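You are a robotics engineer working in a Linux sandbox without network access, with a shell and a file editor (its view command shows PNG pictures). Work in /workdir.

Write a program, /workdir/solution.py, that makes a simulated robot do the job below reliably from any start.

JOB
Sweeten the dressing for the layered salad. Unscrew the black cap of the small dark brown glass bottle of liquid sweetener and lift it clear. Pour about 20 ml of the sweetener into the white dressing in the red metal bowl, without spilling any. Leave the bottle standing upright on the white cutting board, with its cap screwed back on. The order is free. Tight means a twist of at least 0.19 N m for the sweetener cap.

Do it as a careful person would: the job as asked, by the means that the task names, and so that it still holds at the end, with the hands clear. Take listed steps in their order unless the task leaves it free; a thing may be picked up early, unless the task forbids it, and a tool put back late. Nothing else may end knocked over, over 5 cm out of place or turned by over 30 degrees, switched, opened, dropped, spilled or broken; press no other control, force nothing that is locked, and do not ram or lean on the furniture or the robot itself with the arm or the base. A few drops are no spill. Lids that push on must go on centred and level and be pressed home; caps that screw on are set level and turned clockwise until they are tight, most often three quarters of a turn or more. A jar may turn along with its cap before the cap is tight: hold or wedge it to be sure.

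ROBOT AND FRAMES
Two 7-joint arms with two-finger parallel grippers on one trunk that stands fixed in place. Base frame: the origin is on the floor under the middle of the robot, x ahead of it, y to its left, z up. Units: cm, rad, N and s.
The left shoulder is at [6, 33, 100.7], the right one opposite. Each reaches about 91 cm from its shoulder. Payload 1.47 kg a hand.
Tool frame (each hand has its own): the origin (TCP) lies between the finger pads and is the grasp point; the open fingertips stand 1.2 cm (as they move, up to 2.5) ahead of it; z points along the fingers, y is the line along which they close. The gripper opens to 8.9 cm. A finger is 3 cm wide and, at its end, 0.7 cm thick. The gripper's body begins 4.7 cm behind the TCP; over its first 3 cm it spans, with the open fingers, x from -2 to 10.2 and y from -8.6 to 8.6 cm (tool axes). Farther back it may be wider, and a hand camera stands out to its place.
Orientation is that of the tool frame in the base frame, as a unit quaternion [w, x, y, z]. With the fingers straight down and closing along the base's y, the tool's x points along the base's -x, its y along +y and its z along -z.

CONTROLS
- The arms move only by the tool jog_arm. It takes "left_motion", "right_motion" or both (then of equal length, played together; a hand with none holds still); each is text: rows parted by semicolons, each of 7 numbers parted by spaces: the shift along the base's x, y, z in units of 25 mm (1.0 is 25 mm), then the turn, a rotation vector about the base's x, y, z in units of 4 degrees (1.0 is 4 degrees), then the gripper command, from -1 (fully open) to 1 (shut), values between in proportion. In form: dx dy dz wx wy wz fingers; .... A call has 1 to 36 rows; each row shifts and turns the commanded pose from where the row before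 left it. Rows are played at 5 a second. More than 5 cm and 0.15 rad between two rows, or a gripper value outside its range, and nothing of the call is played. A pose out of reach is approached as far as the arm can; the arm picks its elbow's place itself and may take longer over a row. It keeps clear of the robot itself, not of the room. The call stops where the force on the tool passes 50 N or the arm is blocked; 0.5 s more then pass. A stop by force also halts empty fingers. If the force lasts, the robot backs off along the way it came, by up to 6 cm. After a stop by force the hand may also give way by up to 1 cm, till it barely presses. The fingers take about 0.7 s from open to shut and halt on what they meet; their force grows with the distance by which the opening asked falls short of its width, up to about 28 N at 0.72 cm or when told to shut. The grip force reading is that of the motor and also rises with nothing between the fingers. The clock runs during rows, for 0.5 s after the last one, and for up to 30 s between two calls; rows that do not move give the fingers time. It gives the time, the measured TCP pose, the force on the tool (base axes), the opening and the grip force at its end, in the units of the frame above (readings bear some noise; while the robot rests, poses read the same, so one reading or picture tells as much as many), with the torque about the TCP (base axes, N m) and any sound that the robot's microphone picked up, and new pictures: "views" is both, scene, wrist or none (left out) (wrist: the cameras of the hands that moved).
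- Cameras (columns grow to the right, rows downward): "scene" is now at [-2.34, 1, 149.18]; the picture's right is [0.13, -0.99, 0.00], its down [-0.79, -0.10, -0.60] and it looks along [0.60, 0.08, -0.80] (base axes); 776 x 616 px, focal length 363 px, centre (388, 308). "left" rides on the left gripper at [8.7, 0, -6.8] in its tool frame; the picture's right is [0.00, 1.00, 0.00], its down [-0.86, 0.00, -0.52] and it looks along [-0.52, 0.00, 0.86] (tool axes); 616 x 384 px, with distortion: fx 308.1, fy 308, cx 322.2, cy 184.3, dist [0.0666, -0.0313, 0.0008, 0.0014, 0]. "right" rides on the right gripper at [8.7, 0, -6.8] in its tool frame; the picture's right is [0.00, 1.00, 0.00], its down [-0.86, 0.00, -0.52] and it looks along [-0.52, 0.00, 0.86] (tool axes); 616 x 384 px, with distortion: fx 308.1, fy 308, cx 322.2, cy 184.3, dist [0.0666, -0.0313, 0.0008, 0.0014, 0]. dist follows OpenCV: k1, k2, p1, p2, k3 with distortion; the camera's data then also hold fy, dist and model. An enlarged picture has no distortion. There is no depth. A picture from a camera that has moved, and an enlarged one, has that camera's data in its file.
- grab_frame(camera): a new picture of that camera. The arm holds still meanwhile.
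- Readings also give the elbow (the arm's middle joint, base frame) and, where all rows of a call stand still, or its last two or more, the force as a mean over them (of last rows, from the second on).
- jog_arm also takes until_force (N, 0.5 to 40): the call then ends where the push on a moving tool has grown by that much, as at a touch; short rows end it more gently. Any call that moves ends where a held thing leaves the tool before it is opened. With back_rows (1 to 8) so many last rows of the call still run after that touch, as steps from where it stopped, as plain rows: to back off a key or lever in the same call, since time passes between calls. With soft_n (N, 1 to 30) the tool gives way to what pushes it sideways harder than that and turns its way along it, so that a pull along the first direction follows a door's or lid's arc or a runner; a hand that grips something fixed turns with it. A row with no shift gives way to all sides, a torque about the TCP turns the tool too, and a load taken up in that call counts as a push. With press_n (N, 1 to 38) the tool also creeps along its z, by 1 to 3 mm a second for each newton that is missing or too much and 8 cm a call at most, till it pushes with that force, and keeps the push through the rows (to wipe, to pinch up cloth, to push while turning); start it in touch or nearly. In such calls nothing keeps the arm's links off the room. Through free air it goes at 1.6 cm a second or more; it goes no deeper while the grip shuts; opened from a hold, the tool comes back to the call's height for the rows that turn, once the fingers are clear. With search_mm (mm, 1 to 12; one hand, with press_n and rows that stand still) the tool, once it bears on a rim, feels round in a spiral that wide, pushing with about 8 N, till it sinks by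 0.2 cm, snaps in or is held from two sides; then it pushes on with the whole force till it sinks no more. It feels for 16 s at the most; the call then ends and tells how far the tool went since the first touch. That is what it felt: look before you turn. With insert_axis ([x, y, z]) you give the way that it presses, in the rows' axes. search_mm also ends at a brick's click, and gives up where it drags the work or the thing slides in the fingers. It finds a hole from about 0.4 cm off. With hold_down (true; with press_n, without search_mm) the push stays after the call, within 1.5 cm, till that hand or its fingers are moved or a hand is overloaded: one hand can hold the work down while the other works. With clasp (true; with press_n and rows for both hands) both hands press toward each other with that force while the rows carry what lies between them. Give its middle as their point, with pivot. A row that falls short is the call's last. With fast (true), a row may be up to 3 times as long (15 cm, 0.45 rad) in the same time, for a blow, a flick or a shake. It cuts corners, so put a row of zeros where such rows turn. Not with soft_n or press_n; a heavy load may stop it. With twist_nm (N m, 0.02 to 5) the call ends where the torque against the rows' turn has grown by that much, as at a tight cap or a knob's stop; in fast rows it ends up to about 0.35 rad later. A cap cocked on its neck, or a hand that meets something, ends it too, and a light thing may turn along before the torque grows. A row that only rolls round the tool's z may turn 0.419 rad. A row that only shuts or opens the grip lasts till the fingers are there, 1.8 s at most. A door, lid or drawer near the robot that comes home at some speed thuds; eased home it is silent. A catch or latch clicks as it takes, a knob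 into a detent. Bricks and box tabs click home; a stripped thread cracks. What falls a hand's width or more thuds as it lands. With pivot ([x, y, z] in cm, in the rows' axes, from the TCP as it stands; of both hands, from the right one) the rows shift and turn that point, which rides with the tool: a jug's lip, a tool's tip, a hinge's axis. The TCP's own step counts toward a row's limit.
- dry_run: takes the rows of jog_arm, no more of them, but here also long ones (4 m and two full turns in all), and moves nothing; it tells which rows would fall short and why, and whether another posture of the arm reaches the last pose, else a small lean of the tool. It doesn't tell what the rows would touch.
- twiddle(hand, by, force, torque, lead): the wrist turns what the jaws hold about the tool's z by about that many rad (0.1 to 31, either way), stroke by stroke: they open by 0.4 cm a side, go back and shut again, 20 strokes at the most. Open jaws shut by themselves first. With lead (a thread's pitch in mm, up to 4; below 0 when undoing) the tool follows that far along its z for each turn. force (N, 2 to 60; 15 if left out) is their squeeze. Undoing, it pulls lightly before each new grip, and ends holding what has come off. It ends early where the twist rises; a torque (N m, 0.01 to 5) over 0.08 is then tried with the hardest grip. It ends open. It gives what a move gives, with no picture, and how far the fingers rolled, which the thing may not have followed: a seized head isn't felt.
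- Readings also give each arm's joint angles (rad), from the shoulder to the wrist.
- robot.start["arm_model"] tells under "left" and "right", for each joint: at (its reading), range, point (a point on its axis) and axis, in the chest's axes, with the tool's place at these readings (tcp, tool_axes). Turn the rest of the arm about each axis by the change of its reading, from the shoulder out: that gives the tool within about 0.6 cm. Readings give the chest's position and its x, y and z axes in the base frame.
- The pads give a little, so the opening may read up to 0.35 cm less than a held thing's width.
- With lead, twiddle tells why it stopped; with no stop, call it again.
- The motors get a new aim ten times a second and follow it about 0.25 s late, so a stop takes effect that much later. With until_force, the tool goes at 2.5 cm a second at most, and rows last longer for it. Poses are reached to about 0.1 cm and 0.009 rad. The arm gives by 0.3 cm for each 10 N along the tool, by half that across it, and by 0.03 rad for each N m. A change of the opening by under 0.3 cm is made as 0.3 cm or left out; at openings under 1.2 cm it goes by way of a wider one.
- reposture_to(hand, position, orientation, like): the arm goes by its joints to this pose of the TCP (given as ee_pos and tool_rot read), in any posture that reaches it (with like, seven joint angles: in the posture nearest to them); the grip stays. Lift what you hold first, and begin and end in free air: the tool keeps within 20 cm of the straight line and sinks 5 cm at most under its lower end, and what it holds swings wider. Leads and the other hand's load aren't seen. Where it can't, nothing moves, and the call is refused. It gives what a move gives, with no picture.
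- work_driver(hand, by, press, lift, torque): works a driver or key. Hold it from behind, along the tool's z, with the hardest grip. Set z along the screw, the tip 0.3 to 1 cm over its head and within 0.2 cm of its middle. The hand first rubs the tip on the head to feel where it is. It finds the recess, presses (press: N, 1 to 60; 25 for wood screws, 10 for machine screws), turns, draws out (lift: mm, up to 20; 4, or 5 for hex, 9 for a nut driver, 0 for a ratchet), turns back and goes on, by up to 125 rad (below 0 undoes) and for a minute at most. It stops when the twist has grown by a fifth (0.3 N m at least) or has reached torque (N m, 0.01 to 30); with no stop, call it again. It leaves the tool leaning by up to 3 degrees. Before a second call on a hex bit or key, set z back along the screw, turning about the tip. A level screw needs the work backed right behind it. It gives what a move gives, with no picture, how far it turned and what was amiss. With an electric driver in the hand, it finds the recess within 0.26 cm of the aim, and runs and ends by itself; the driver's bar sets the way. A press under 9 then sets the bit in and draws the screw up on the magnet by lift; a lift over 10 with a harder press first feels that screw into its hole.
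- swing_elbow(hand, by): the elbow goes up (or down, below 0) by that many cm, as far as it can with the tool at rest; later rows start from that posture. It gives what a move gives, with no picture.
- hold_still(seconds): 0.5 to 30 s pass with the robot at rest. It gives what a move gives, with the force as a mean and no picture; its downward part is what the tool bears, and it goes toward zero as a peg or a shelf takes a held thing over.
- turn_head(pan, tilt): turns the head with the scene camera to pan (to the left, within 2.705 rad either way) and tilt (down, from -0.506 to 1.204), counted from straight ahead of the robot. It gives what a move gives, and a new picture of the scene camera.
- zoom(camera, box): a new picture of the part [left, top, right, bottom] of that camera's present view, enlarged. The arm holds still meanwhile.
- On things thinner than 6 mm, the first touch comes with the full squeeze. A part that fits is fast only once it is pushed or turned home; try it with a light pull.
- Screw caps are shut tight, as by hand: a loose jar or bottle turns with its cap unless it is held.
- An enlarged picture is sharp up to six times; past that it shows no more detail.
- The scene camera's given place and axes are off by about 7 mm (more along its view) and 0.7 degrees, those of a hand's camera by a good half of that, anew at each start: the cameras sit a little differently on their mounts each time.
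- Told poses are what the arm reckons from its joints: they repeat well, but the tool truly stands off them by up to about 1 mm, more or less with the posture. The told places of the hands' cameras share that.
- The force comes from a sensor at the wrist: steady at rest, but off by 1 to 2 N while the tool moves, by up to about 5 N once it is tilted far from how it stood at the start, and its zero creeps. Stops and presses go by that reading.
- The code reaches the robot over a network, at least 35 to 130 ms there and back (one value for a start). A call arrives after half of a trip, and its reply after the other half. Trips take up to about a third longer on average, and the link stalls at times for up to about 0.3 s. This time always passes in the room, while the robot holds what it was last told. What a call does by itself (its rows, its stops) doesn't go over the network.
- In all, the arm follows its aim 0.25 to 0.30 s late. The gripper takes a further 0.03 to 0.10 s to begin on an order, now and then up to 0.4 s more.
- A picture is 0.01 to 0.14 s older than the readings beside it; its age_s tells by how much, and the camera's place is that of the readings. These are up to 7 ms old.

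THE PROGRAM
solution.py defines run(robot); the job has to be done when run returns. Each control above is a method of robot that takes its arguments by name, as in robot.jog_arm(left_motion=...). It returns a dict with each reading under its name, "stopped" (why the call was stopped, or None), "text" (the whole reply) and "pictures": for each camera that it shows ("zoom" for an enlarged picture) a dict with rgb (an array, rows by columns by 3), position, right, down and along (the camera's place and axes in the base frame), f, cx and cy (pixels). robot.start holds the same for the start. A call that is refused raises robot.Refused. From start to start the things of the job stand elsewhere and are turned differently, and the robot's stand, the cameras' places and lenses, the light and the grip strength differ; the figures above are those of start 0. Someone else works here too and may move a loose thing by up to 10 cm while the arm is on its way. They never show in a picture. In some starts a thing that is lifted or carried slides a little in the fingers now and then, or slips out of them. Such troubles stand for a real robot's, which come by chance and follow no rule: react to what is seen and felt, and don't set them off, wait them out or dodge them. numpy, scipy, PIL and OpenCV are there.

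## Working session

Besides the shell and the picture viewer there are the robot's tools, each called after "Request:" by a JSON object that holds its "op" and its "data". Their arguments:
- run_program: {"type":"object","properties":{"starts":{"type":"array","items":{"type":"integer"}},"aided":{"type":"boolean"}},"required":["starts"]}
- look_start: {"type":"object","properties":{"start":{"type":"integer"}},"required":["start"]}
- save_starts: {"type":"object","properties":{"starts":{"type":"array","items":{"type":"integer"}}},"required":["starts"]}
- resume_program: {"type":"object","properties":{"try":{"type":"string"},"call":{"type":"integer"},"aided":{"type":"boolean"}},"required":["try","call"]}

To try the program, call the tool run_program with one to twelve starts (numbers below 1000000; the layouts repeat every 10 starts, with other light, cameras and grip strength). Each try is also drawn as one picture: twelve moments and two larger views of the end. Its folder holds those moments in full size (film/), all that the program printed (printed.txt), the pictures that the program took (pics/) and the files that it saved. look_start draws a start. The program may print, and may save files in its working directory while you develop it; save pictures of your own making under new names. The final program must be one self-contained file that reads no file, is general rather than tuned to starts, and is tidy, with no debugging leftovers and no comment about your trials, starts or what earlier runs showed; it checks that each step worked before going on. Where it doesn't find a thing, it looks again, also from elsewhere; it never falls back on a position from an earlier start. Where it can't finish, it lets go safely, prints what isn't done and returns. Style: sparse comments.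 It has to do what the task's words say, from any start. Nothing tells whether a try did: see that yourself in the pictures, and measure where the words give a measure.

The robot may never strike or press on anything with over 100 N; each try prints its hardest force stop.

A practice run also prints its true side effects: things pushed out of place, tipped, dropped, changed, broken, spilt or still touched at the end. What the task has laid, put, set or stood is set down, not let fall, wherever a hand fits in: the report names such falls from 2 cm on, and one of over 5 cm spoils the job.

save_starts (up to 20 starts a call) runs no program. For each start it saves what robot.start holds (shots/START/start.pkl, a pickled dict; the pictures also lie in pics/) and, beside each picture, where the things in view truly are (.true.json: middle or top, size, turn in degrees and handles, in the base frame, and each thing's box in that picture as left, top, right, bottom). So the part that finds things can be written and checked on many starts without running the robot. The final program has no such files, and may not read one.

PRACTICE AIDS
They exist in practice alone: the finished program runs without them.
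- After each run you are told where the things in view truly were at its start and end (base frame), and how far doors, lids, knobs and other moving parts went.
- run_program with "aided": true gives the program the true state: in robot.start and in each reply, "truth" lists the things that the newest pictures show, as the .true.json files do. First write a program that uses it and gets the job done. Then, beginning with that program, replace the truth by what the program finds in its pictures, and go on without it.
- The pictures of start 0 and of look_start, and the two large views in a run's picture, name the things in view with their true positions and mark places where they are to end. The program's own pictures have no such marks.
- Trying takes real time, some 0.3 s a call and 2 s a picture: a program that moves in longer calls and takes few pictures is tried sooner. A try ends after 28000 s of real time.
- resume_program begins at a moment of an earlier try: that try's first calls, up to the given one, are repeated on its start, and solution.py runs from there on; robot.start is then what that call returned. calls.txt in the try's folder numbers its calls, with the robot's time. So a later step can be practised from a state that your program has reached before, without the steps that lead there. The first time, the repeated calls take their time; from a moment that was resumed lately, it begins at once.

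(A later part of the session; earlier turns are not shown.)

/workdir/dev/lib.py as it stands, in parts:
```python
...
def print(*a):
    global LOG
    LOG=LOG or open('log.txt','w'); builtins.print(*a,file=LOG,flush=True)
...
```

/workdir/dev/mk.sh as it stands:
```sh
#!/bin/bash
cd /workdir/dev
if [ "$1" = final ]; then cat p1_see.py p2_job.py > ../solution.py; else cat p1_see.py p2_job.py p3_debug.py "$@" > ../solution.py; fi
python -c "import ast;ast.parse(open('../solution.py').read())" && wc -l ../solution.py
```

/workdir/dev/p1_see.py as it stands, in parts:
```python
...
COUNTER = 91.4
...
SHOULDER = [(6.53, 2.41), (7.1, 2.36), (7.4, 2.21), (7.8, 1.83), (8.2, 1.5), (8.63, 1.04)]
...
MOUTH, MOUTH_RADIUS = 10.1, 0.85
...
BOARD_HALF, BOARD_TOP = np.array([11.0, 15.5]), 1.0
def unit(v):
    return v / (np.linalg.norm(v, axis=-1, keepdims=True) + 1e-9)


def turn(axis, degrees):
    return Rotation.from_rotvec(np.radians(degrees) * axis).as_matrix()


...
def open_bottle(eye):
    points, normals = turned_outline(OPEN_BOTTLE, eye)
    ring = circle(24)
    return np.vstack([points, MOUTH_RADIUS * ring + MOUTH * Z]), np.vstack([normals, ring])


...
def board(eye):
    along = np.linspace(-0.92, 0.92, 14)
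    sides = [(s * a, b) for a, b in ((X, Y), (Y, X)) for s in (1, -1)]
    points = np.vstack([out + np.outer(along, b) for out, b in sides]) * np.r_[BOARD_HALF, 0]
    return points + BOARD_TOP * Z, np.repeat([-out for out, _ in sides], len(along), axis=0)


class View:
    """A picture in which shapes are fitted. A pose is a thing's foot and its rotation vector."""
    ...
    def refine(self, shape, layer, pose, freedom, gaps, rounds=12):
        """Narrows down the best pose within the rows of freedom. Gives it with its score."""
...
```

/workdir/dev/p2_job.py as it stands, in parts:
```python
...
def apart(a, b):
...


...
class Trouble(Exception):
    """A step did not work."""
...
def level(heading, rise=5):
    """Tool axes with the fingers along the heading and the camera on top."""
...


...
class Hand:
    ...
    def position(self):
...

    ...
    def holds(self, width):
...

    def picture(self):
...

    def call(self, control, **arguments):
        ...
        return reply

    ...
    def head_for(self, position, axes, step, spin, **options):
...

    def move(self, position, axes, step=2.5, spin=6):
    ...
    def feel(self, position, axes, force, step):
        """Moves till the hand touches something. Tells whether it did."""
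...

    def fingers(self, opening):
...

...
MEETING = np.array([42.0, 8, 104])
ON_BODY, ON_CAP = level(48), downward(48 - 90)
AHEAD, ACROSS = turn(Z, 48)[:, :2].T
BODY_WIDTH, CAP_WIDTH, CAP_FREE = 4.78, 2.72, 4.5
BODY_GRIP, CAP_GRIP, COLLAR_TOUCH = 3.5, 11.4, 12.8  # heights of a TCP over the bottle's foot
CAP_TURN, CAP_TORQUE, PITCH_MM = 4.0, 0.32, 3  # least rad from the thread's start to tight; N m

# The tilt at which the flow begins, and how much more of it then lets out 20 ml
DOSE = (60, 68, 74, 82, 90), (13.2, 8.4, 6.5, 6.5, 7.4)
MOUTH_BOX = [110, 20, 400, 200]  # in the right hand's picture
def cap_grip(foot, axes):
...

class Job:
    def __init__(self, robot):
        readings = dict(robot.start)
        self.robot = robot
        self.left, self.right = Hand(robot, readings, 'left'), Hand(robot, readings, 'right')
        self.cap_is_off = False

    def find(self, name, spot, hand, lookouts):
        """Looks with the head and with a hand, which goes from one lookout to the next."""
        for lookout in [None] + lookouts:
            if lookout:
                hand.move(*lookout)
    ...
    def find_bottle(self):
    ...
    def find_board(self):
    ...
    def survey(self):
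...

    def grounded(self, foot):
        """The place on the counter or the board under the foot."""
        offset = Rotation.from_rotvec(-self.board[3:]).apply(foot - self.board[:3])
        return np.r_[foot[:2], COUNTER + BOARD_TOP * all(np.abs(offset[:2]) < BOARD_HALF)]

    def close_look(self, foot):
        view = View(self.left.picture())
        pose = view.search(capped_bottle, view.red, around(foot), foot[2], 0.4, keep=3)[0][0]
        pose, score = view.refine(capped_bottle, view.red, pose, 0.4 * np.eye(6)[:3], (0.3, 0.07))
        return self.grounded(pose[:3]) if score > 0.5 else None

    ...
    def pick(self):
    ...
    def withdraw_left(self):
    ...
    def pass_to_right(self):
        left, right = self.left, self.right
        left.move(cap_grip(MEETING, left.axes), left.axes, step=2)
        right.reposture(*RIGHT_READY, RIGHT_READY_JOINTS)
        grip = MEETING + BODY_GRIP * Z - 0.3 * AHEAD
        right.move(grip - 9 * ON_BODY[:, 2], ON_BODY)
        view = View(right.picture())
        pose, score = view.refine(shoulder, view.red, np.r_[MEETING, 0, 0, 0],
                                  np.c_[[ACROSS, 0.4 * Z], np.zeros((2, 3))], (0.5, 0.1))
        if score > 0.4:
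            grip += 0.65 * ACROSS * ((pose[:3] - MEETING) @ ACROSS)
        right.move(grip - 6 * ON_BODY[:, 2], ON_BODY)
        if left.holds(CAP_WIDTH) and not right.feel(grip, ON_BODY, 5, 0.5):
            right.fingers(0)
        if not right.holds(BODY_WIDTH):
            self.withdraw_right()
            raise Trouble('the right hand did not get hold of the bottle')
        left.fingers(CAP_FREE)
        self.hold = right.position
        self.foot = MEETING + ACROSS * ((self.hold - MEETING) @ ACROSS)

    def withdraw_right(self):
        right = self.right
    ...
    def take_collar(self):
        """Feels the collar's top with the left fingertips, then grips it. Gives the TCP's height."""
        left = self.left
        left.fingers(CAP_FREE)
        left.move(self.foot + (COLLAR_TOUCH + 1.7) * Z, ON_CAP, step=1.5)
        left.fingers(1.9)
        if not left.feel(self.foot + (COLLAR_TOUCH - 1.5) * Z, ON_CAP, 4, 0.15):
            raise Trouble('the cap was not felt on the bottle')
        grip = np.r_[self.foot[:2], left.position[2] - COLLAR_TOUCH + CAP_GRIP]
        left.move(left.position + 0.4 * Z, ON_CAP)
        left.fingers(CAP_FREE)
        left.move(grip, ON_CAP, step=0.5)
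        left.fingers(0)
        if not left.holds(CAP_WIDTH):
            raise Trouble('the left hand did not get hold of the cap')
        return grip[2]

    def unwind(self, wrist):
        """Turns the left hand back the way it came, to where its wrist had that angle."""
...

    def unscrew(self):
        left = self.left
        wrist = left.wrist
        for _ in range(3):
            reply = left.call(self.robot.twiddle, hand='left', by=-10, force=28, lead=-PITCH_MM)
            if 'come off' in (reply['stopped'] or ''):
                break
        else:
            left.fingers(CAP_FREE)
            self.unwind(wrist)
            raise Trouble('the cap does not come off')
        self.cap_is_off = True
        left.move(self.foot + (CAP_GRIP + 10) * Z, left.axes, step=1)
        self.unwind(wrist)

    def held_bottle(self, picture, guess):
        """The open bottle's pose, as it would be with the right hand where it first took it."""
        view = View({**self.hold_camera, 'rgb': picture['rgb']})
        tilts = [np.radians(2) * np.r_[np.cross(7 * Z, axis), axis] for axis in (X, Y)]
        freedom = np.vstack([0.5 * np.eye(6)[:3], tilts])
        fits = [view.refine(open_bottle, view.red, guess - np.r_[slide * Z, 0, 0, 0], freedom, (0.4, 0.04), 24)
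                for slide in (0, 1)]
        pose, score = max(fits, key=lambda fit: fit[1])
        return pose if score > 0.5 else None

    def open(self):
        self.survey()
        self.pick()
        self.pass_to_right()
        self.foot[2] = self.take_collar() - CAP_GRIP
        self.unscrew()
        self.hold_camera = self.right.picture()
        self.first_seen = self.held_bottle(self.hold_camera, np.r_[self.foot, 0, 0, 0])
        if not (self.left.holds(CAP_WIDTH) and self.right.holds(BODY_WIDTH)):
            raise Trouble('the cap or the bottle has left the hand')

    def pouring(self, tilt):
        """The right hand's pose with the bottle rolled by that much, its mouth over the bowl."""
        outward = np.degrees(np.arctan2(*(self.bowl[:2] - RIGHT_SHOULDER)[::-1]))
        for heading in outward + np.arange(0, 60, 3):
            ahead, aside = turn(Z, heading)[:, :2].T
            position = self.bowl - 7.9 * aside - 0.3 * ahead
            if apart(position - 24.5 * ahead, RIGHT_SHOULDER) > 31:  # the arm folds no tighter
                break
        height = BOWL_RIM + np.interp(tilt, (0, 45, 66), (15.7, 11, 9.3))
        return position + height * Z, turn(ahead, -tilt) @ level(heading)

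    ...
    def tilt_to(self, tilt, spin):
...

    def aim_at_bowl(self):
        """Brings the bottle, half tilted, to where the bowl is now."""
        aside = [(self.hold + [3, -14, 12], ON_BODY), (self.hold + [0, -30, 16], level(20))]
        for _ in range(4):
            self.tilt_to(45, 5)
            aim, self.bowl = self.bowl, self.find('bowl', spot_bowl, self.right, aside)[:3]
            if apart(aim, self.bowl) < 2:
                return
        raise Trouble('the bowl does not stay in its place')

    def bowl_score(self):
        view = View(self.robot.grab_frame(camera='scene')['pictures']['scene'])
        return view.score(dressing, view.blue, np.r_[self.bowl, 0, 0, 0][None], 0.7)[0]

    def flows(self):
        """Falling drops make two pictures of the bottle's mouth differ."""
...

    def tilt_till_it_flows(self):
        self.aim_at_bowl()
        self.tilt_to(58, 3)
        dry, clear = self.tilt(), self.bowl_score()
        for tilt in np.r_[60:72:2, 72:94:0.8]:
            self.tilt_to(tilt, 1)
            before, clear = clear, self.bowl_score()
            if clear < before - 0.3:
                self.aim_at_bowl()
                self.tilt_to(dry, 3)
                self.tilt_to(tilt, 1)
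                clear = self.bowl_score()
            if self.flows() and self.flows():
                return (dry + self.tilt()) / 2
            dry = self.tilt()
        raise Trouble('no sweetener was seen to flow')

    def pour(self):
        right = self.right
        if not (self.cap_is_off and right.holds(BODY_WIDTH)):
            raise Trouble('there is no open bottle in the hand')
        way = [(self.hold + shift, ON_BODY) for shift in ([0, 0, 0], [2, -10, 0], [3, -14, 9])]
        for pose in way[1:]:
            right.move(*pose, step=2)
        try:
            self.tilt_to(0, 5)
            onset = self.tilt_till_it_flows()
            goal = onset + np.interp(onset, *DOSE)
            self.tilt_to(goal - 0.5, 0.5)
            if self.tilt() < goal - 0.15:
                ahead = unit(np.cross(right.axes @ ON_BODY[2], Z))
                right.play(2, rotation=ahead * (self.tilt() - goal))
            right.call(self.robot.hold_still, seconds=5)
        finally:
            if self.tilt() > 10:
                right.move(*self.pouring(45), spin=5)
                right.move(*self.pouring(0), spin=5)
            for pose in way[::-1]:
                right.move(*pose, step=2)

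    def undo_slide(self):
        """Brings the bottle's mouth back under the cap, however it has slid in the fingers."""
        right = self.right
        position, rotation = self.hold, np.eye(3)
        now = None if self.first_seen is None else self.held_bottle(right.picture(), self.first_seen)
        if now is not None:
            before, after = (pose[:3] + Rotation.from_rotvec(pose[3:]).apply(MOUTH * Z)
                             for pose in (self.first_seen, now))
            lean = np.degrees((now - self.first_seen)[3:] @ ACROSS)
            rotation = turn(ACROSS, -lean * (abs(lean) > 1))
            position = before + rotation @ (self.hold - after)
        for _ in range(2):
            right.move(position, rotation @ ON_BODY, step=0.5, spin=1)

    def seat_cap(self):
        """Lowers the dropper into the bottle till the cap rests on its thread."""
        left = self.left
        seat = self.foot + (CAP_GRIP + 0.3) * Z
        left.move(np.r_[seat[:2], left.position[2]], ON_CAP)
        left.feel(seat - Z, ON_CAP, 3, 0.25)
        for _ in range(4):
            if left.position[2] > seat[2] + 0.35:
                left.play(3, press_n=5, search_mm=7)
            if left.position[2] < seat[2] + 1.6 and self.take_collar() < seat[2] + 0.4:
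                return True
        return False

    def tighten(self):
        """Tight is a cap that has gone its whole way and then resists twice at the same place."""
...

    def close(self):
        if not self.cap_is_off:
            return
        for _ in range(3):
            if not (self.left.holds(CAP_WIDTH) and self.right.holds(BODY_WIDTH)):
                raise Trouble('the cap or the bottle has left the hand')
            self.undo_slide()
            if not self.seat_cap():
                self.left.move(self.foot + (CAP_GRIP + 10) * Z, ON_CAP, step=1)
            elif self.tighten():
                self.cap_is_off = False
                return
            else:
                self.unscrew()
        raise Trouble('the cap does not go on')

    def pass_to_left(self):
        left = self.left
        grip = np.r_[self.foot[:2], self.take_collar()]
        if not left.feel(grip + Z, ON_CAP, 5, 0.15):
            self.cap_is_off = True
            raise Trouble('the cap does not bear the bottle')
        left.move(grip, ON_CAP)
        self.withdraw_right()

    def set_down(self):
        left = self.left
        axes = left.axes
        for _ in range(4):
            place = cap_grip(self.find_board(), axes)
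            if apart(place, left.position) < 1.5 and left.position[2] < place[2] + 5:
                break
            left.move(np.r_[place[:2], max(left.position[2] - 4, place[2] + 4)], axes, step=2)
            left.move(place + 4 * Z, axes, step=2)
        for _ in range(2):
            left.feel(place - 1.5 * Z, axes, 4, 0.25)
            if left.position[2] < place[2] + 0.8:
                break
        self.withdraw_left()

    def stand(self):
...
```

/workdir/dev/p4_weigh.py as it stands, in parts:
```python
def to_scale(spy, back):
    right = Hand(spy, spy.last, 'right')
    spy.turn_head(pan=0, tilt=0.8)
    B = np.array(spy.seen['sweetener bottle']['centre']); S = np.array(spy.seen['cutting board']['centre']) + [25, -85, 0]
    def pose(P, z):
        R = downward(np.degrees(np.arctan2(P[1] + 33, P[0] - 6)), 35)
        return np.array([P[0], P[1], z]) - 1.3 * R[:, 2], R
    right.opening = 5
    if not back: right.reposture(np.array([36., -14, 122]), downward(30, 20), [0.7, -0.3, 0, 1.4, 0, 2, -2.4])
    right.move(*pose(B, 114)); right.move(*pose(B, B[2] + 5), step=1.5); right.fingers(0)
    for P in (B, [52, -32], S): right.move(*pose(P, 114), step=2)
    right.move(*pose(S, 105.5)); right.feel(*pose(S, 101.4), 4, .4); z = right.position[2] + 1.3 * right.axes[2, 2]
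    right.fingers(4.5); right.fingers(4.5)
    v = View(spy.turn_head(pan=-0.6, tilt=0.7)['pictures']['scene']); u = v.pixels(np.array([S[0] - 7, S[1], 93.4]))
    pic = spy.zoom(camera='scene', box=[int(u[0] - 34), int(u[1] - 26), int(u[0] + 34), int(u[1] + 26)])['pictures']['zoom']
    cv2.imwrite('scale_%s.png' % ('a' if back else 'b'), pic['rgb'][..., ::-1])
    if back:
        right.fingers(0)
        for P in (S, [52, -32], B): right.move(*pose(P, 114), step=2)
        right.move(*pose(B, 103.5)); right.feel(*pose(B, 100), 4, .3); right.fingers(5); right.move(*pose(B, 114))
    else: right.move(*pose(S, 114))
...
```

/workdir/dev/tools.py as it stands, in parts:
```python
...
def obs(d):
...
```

View /workdir/dev/m.png

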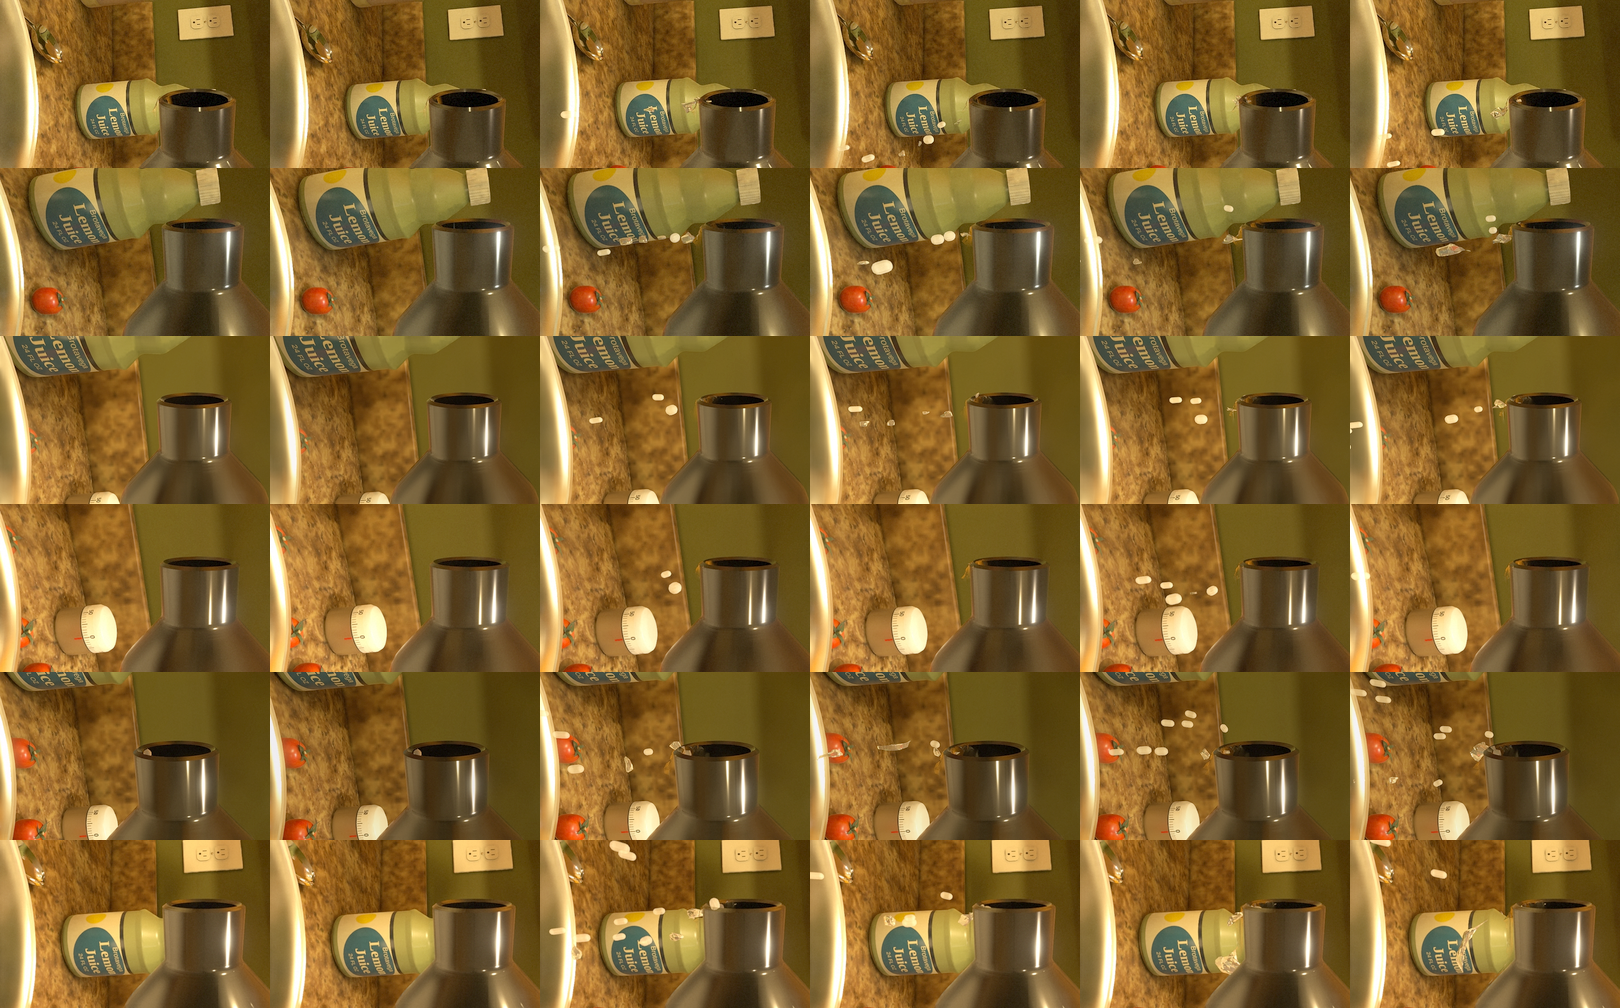

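```bash
cd /workdir/dev; cat > t10.py <<'E'
from tools import *; import glob,time
exec(open('p1_see.py').read()+open('p2_job.py').read())
np.set_printoptions(precision=1,suppress=True,linewidth=200)
P=[]
for d in sorted(glob.glob('../runs/015*')):
    o=obs(d); g=lambda t,k=0:[x for x in o if x['tag']==t][k]; P.append((g('ref',1),g('back',1)))
for d in sorted(glob.glob('../runs/01[89]*')):
    o=obs(d); g=lambda t,k=0:[x for x in o if x['tag']==t][k]; P.append((g('open'),g('undo_slide')))
def labelled(eye):
    p,n=open_bottle(eye); t=unit(eye*[1,1,0])
    arc=np.array([turn(Z,a)@t for a in np.linspace(-60,60,20)])
    return np.vstack([p,SHOULDER[0][1]*arc+SHOULDER[0][0]*Z]),np.vstack([n,np.tile(-Z,(20,1))])
T=lambda x:x['truth']['sweetener bottle']
print('true ',np.array([T(b)['tilt'] for a,b in P],float)); print('true0',np.array([T(a)['tilt'] for a,b in P],float))
tl=lambda ax,a:np.radians(a)*np.r_[np.cross(7*Z,ax),ax]
F=np.vstack([0.5*np.eye(6)[:3],tl(X,2),tl(Y,2)])
G=np.vstack([np.r_[Z*.5,0,0,0],np.r_[AHEAD*.4,0,0,0],np.r_[ACROSS*.1,0,0,0],tl(ACROSS,2)])
mouth=lambda p:p[:3]+Rotation.from_rotvec(p[3:]).apply(MOUTH*Z)
for name,shape,F2 in(('base',open_bottle,F),('label',labelled,F),('base4',open_bottle,G),('label4',labelled,G)):
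    A=[]
    for a,b in P:
        foot=np.array(T(a)['centre'])-5.05*Z
        v=View(a['pic']); p0,s0=max([v.refine(shape,v.red,np.r_[foot-s*Z,0,0,0],F,(.4,.04),24) for s in(0,1)],key=lambda f:f[1])
        v=View({**a['pic'],'rgb':b['pic']['rgb']}); p1,s1=max([v.refine(shape,v.red,p0-np.r_[s*Z,0,0,0],F2,(.4,.04),24) for s in(0,1)],key=lambda f:f[1])
        A.append([np.degrees(p0[3:]@ACROSS),np.degrees((p1-p0)[3:]@ACROSS),10*(mouth(p1)-mouth(p0))@AHEAD,10*(mouth(p1)-mouth(p0))@ACROSS,min(s0,s1)])
    A=np.array(A); print(name,'ref',A[:,0].mean().round(2),A[:,0].std().round(2),'minscore',A[:,4].min().round(2)); print(' lean',A[:,1]); print(' ahd ',A[:,2]); print(' acr ',A[:,3])
E
python t10.py
```

```text
true  [3. 1. 1. 0. 1. 1. 0. 1. 0. 3. 2. 2. 1. 1. 1. 0. 0. 0.]
true0 [0. 0. 0. 0. 0. 1. 0. 0. 1. 0. 0. 0. 0. 0. 1. 0. 0. 1.]
base ref 2.38 0.74 minscore 0.57
 lean [-3.2 -0.3 -0.8 -0.3 -1.4 -0.5  0.   0.3  0.1 -2.  -3.4 -2.4 -1.3 -0.8  1.7 -1.6 -0.3  0.1]
 ahd  [-4.8 -2.3 -1.4 -0.  -3.  -0.2  0.1  0.1  0.1 -4.1 -4.3 -2.6 -6.3 -0.1 -1.6 -0.1 -0.1 -2.8]
 acr  [ 0.3 -0.1  0.7 -0.1 -0.1 -0.1  0.1 -0.2 -0.3 -0.5 -0.4 -0.1  0.6 -0.3  0.3 -0.4  0.1  0.1]
label ref 2.04 1.39 minscore 0.67
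 lean [-3.4 -0.2 -0.9 -0.3 -1.4 -0.2 -0.   0.5  0.8 -2.1  3.1 -2.1 -1.3 -0.7  1.5 -0.5 -0.1 -0.5]
 ahd  [-4.8 -2.1 -1.3 -0.  -3.  -0.   0.   0.1  0.1 -4.  -3.6 -2.6 -6.4 -0.1 -1.6  0.1 -0.1 -2.9]
 acr  [ 0.3 -0.1  0.8 -0.1 -0.1 -0.1  0.1 -0.2 -0.2 -0.5 -1.  -0.1  0.6 -0.2  1.  -0.2  0.2  0.2]
base4 ref 2.38 0.74 minscore 0.65
 lean [-3.2 -0.3 -0.9 -0.2 -1.4 -0.6  0.2  0.6  0.2 -3.  -3.4 -2.2 -1.5 -0.7  1.2 -0.1 -0.4  0. ]
 ahd  [-4.9 -2.3 -1.4 -0.1 -3.1 -0.2  0.1  0.1  0.1 -4.6 -4.5 -2.6 -6.5 -0.1 -1.5 -0.  -0.1 -2.9]
 acr  [ 0.4  0.   0.3 -0.   0.1 -0.   0.1 -0.1 -0.   0.1 -0.3  0.1  0.4 -0.1  0.3  0.1  0.1  0.1]
label4 ref 2.04 1.39 minscore 0.67
 lean [-3.4 -0.2  0.1 -0.2 -1.5 -0.2  0.1  0.8  1.1 -3.1  4.1 -1.8 -1.3 -0.9  1.1 -0.1 -0.3 -0.1]
 ahd  [-4.8 -2.2 -0.7 -0.  -3.  -0.   0.1  0.1  0.1 -4.5 -3.4 -2.5 -6.5 -0.1 -1.5 -0.1 -0.1 -2.8]
 acr  [ 0.4  0.   0.4 -0.1  0.1 -0.1  0.1 -0.1 -0.3  0.1 -0.5  0.1  0.4 -0.2  0.3  0.   0.1  0.1]
```

```bash
cd /workdir/dev; cat > t11.py <<'E'
exec(open('t10.py').read().split("for name,shape,F2 in")[0])
rng=np.random.default_rng(1)
def fit(v,guess,F,starts,gaps=(.4,.04),rounds=24):
    return max([v.refine(open_bottle,v.red,guess+s,F,gaps,rounds) for s in starts],key=lambda f:f[1])
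for name,starts in(('two',[0*G[0],-2*G[0]]),('six',[-s*G[0]+t*G[3] for s in(0,2) for t in(-1.5,0,1.5)])):
  for rep in range(2):
    A=[]; t=time.time()
    for a,b in P:
        foot=np.array(T(a)['centre'])-5.05*Z+rng.normal(0,.15,3)
        p0,s0=fit(View(a['pic']),np.r_[foot,0,0,0],F,starts)
        p1,s1=fit(View({**a['pic'],'rgb':b['pic']['rgb']}),p0,G,starts)
        A.append([np.degrees(p0[3:]@ACROSS),np.degrees((p1-p0)[3:]@ACROSS),10*(mouth(p1)-mouth(p0))@AHEAD,10*(mouth(p1)-mouth(p0))@ACROSS,min(s0,s1)])
    A=np.array(A); print(name,'minscore',A[:,4].min().round(2),round((time.time()-t)/36,2)); print(' ref ',A[:,0]); print(' lean',A[:,1]); print(' ahd ',A[:,2])
E
python t11.py
```

```text
true  [3. 1. 1. 0. 1. 1. 0. 1. 0. 3. 2. 2. 1. 1. 1. 0. 0. 0.]
true0 [0. 0. 0. 0. 0. 1. 0. 0. 1. 0. 0. 0. 0. 0. 1. 0. 0. 1.]
two minscore 0.65 0.66
 ref  [3.  2.1 2.9 0.9 2.2 2.8 2.1 0.9 2.3 1.4 1.8 2.9 3.2 1.5 2.5 3.1 3.  2.4]
 lean [-3.1 -0.2 -0.9  0.3 -1.6 -0.4 -0.1  0.4 -0.2 -3.1 -1.7 -2.  -1.4  0.1  1.  -0.4 -0.6  0. ]
 ahd  [-4.9 -2.2 -1.4  0.  -3.1 -0.1  0.   0.1 -0.  -4.7 -4.3 -2.5 -6.5 -0.1 -1.5 -0.1 -0.1 -2.8]
two minscore 0.66 0.65
 ref  [ 3.1  2.   3.   1.3  2.   2.7  2.   0.9  2.4  1.5 -1.3  2.8  3.1  1.8  2.9  3.1  2.8  2.3]
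 lean [-3.2 -0.3 -1.  -0.1 -1.3 -0.3 -0.1  0.4 -0.1 -3.   2.1 -1.6 -1.3 -0.9  0.3 -0.5 -0.3 -0. ]
 ahd  [-4.9 -2.3 -1.4 -0.  -3.1 -0.1  0.1  0.   0.  -4.7 -3.7 -2.4 -6.5 -0.1 -1.7 -0.5 -0.  -2.9]
six minscore 0.65 1.99
 ref  [3.  2.  2.8 1.4 2.1 2.6 2.  0.9 2.4 1.4 3.7 2.9 4.2 1.6 2.2 3.1 2.7 2.5]
 lean [-3.2 -0.3 -0.9 -0.2 -1.5 -0.4  0.4  0.4 -0.1 -2.9 -3.4 -2.2 -2.5 -0.   1.3 -0.3 -0.3 -0.2]
 ahd  [-4.9 -2.2 -1.4 -0.  -3.1 -0.2  0.2  0.   0.1 -4.6 -4.4 -2.6 -6.7  0.  -1.6 -0.1 -0.1 -2.8]
six minscore 0.65 2.07
 ref  [3.  2.  2.8 1.3 2.1 2.9 2.  0.9 2.3 1.5 3.6 2.9 3.1 1.5 2.3 3.1 2.8 2.5]
 lean [-3.2 -0.2 -0.9 -0.1 -1.4 -0.4 -0.1  0.5  0.  -3.  -3.3 -2.1 -1.3  0.2  1.2 -0.3 -0.2 -0.3]
 ahd  [-4.9 -2.2 -1.4 -0.1 -3.1 -0.1  0.   0.1  0.1 -4.6 -4.5 -2.6 -6.5 -0.  -1.5 -0.1 -0.  -2.9]
```

```bash
cd /workdir/dev; python - <<'E'
s=open('p2_job.py').read()
def sub(start,end,new):
    global s
    a=s.index(start); b=s.index(end,a) if end else len(s)
    s=s[:a]+new+s[b:]
def rep(a,b):
    global s
    assert s.count(a)==1,(a,s.count(a)); s=s.replace(a,b)
rep("DOSE = (60, 68, 74, 82, 90), (13.2, 8.4, 6.5, 6.5, 7.4)","DOSE = (60, 68, 74, 82, 90), (13.0, 8.2, 6.3, 6.25, 6.8)")
rep("        self.cap_is_off = False\n\n    def find(","        self.cap_is_off = False\n        self.board = self.bowl = None\n        self.foot = self.hold = None  # the bottle's foot and the right TCP, once that hand has it\n        self.hold_camera = self.first_seen = None\n\n    def find(")
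sub("    def grounded(self, foot):","    def close_look(",'''    def on_board(self, foot, margin=0):
        offset = Rotation.from_rotvec(-self.board[3:]).apply(foot - self.board[:3])
        return all(np.abs(offset[:2]) < BOARD_HALF - margin)

    def grounded(self, foot):
        return np.r_[foot[:2], COUNTER + BOARD_TOP * self.on_board(foot)]

''')
rep("""            self.withdraw_right()
            raise Trouble('the right hand did not get hold of the bottle')
""","""            self.withdraw_right()
            return False
""")
rep("""        self.foot = MEETING + ACROSS * ((self.hold - MEETING) @ ACROSS)
""","""        self.foot = MEETING + ACROSS * ((self.hold - MEETING) @ ACROSS)
        return True
""")
rep("(COLLAR_TOUCH - 1.5) * Z","(COLLAR_TOUCH - 2.5) * Z")
sub("    def unscrew(self):","    def pouring(self",'''    def unscrew(self):
        left = self.left
        wrist = left.wrist
        for _ in range(3):
            reply = left.call(self.robot.twiddle, hand='left', by=-10, force=28, lead=-PITCH_MM)
            if 'come off' in (reply['stopped'] or '') and not left.feel(left.position + 2 * Z, left.axes, 6, 0.3):
                self.cap_is_off = True
                self.lift_cap()
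                self.unwind(wrist)
                return
        left.fingers(CAP_FREE)
        self.unwind(wrist)
        raise Trouble('the cap does not come off')

    def lift_cap(self):
        self.left.move(self.foot + (CAP_GRIP + CAP_LIFT) * Z, self.left.axes, step=1)

    def check_grips(self):
        if not (self.left.holds(CAP_WIDTH) and self.right.holds(BODY_WIDTH)):
            raise Trouble('the cap or the bottle has left the hand')

    def held_bottle(self, picture, guess, freedom):
        """The open bottle's pose, as it would be with the right hand where it first took it."""
        view = View({**self.hold_camera, 'rgb': picture['rgb']})
        starts = [guess + slide * SLIDES[0] + lean * SLIDES[1] for slide in (0, -2) for lean in (-1.5, 0, 1.5)]
        fits = [view.refine(open_bottle, view.red, start, freedom, (0.4, 0.04), 24) for start in starts]
        pose, score = max(fits, key=lambda fit: fit[1])
        return pose if score > 0.5 else None

    def open(self):
        self.survey()
        for _ in range(3):
            if not self.left.holds(CAP_WIDTH):
                self.pick()
            if self.pass_to_right():
                break
        else:
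            raise Trouble('the right hand did not get hold of the bottle')
        self.foot[2] = self.take_collar() - CAP_GRIP
        self.unscrew()
        self.hold_camera = self.right.picture()
        self.first_seen = self.held_bottle(self.hold_camera, np.r_[self.foot, 0, 0, 0], ANY_POSE)
        self.check_grips()

''')
rep("CAP_TURN, CAP_TORQUE, PITCH_MM = 4.0, 0.32, 3  # least rad from the thread's start to tight; N m\n",
"""CAP_LIFT = 10  # takes the dropper under the cap out of the bottle
CAP_TURN, CAP_TORQUE, PITCH_MM = 4.0, 0.32, 3  # least rad from the thread's start to tight; N m

# How far the held bottle's pose is sought: it slides and leans between the right hand's pads.
LEANS = [np.radians(2) * np.r_[np.cross(7 * Z, axis), axis] for axis in (ACROSS, AHEAD)]
SLIDES = np.array([np.r_[0.5 * Z, 0, 0, 0], LEANS[0], np.r_[0.4 * AHEAD, 0, 0, 0], np.r_[0.1 * ACROSS, 0, 0, 0]])
ANY_POSE = np.vstack([0.5 * np.eye(6)[:3], LEANS])
""")
sub("    def aim_at_bowl(self):","    def bowl_score(",'''    def aim_at_bowl(self):
        """Brings the bottle, half tilted, to where the bowl is now."""
        lookouts = [(self.hold + [3, -14, 12], ON_BODY), (self.hold + [0, -30, 16], level(20))]
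        self.tilt_to(45, 5)
        for _ in range(4):
            aim, self.bowl = self.bowl, self.find('bowl', spot_bowl, self.right, lookouts)[:3]
            self.tilt_to(45, 5)
            if apart(aim, self.bowl) < 2:
                return
        raise Trouble('the bowl does not stay in its place')

''')
sub("    def tilt_till_it_flows(self):","    def undo_slide(",'''    def tilt_till_it_flows(self):
        """Tilts on in small steps with an eye on the bowl. Gives the tilt at which the flow began."""
        self.aim_at_bowl()
        self.tilt_to(58, 3)
        dry, least = self.tilt(), 0.5
        for tilt in np.r_[60:70:2, 70:77:1, 77:94:0.5]:
            self.tilt_to(tilt, 1)
            if self.bowl_score() < least:
                self.aim_at_bowl()
                self.tilt_to(dry - 1, 3)
                self.tilt_to(tilt, 1)
                least = min(0.5, self.bowl_score() - 0.2)
            if not self.flows():
                dry = self.tilt()
            elif self.flows():
                return (dry + self.tilt()) / 2
        raise Trouble('no sweetener was seen to flow')

    def pour(self):
        right = self.right
        if not (self.cap_is_off and right.holds(BODY_WIDTH)):
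            raise Trouble('there is no open bottle in the hand')
        way = [(self.hold + shift, ON_BODY) for shift in ([0, 0, 0], [2, -10, 0], [3, -14, 9])]
        try:
            for pose in way[1:] + [self.pouring(0)]:
                right.move(*pose, step=2)
            onset = self.tilt_till_it_flows()
            goal = onset + np.interp(onset, *DOSE)
            self.tilt_to(goal - 1, 0.5)
            self.tilt_to(goal, 0.25)
            right.call(self.robot.hold_still, seconds=5)
        finally:
            if self.tilt() > 10:
                way += [self.pouring(0), self.pouring(45)]
            for pose in way[::-1]:
                right.move(*pose, step=2, spin=5)

''')
rep("self.held_bottle(right.picture(), self.first_seen)","self.held_bottle(right.picture(), self.first_seen, SLIDES)")
rep("(abs(lean) > 1)","(abs(lean) > 1.5)")
rep("left.feel(seat - Z, ON_CAP, 3, 0.25)","left.feel(seat - 2 * Z, ON_CAP, 3, 0.25)")
sub("    def close(self):",None,'''    def close(self):
        if not self.cap_is_off:
            return
        for _ in range(3):
            self.check_grips()
            self.undo_slide()
            if not self.seat_cap():
                self.lift_cap()
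            elif self.tighten():
                self.cap_is_off = False
                return
            else:
                self.unscrew()
        raise Trouble('the cap does not go on')

    def pass_to_left(self):
        left = self.left
        if not left.holds(CAP_WIDTH):
            self.take_collar()
        grip = left.position
        if not left.feel(grip + Z, ON_CAP, 5, 0.15):
            raise Trouble('the cap does not bear the bottle')
        left.move(grip, ON_CAP)
        self.withdraw_right()

    def set_down(self):
        left = self.left
        axes = left.axes
        for _ in range(4):
            place = cap_grip(self.find_board(), axes)
            if apart(place, left.position) < 1.5 and left.position[2] < place[2] + 5:
                break
            left.move(np.r_[place[:2], max(left.position[2] - 4, place[2] + 4)], axes, step=2)
            left.move(place + 4 * Z, axes, step=2)
        for _ in range(2):
            left.feel(place - 2 * Z, axes, 4, 0.25)
            if left.position[2] < place[2] + 0.8:
                break
        self.withdraw_left()

    def stand(self):
        if self.cap_is_off:
            raise Trouble('it is not capped')
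        if self.right.holds(BODY_WIDTH):
            self.pass_to_left()
        for _ in range(4):
            if self.left.holds(CAP_WIDTH):
                self.set_down()
            self.find_board()
            if self.on_board(self.find_bottle(), margin=4):
                return
            self.pick()
        raise Trouble('it does not stay on the board')

    def let_go(self):
        """Sets down what a failed step has left in the hands."""
        left, right = self.left, self.right
        if right.holds(BODY_WIDTH) and apart(left.position, self.foot) < 3 \\
                and left.position[2] < self.foot[2] + CAP_GRIP + CAP_LIFT - 2:
            self.withdraw_left()
        elif left.holds(CAP_WIDTH):
            self.set_down()
        if right.holds(BODY_WIDTH):
            # At the board's near corner, tipped a little, the wrist clears the counter.
            axes = level(48, -5)
            place = self.find_board() + [-5, -9, BODY_GRIP]
            right.move(np.r_[place[:2], self.hold[2]], axes, step=2)
            right.feel(place - 2 * Z, axes, 4, 0.25)
            right.fingers(5.5)
            right.fingers(8.9)
            right.move(right.position - 8 * AHEAD + 2 * Z, axes)


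def run(robot):
    job = Job(robot)
    for name, step in (('unscrewing the cap', job.open), ('pouring the sweetener', job.pour),
                       ('screwing the cap back on', job.close),
                       ('standing the capped bottle on the board', job.stand), ('letting go', job.let_go)):
        try:
            step()
        except (Trouble, robot.Refused) as trouble:
            print(f'Not done: {name}, as {trouble}')
''')
open('p2_job.py','w').write(s)
s=open('p4_weigh.py').read()
s=s.replace("right.move(*pose(B, 114)); right.move(*pose(B, B[2] + 5), step=1.5); right.fingers(0)\n    for P in (B, [52, -32], S): right.move(*pose(P, 114), step=2)",
"right.head_for(*pose(B, 111), 2.5, 6); right.head_for(*pose(B, 111), 2.5, 6); right.move(*pose(B, B[2] + 5), step=1.5); right.fingers(0)\n    right.move(*pose(B, 106)); right.move(*pose([B[0] - 4, B[1] - 8], 113))\n    for P in ([48, -32], S): right.move(*pose(P, 114), step=2)")
open('p4_weigh.py','w').write(s)
E
grep -h bowl_score ../runs/019*/log.txt | awk '{print substr($5,1,4)}' | sort -n | uniq -c | head -5; ./mk.sh p4_weigh.py
```

```text
      6 0.71
     14 0.72
      5 0.73
      3 0.74
     18 0.75
780 ../solution.py
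```

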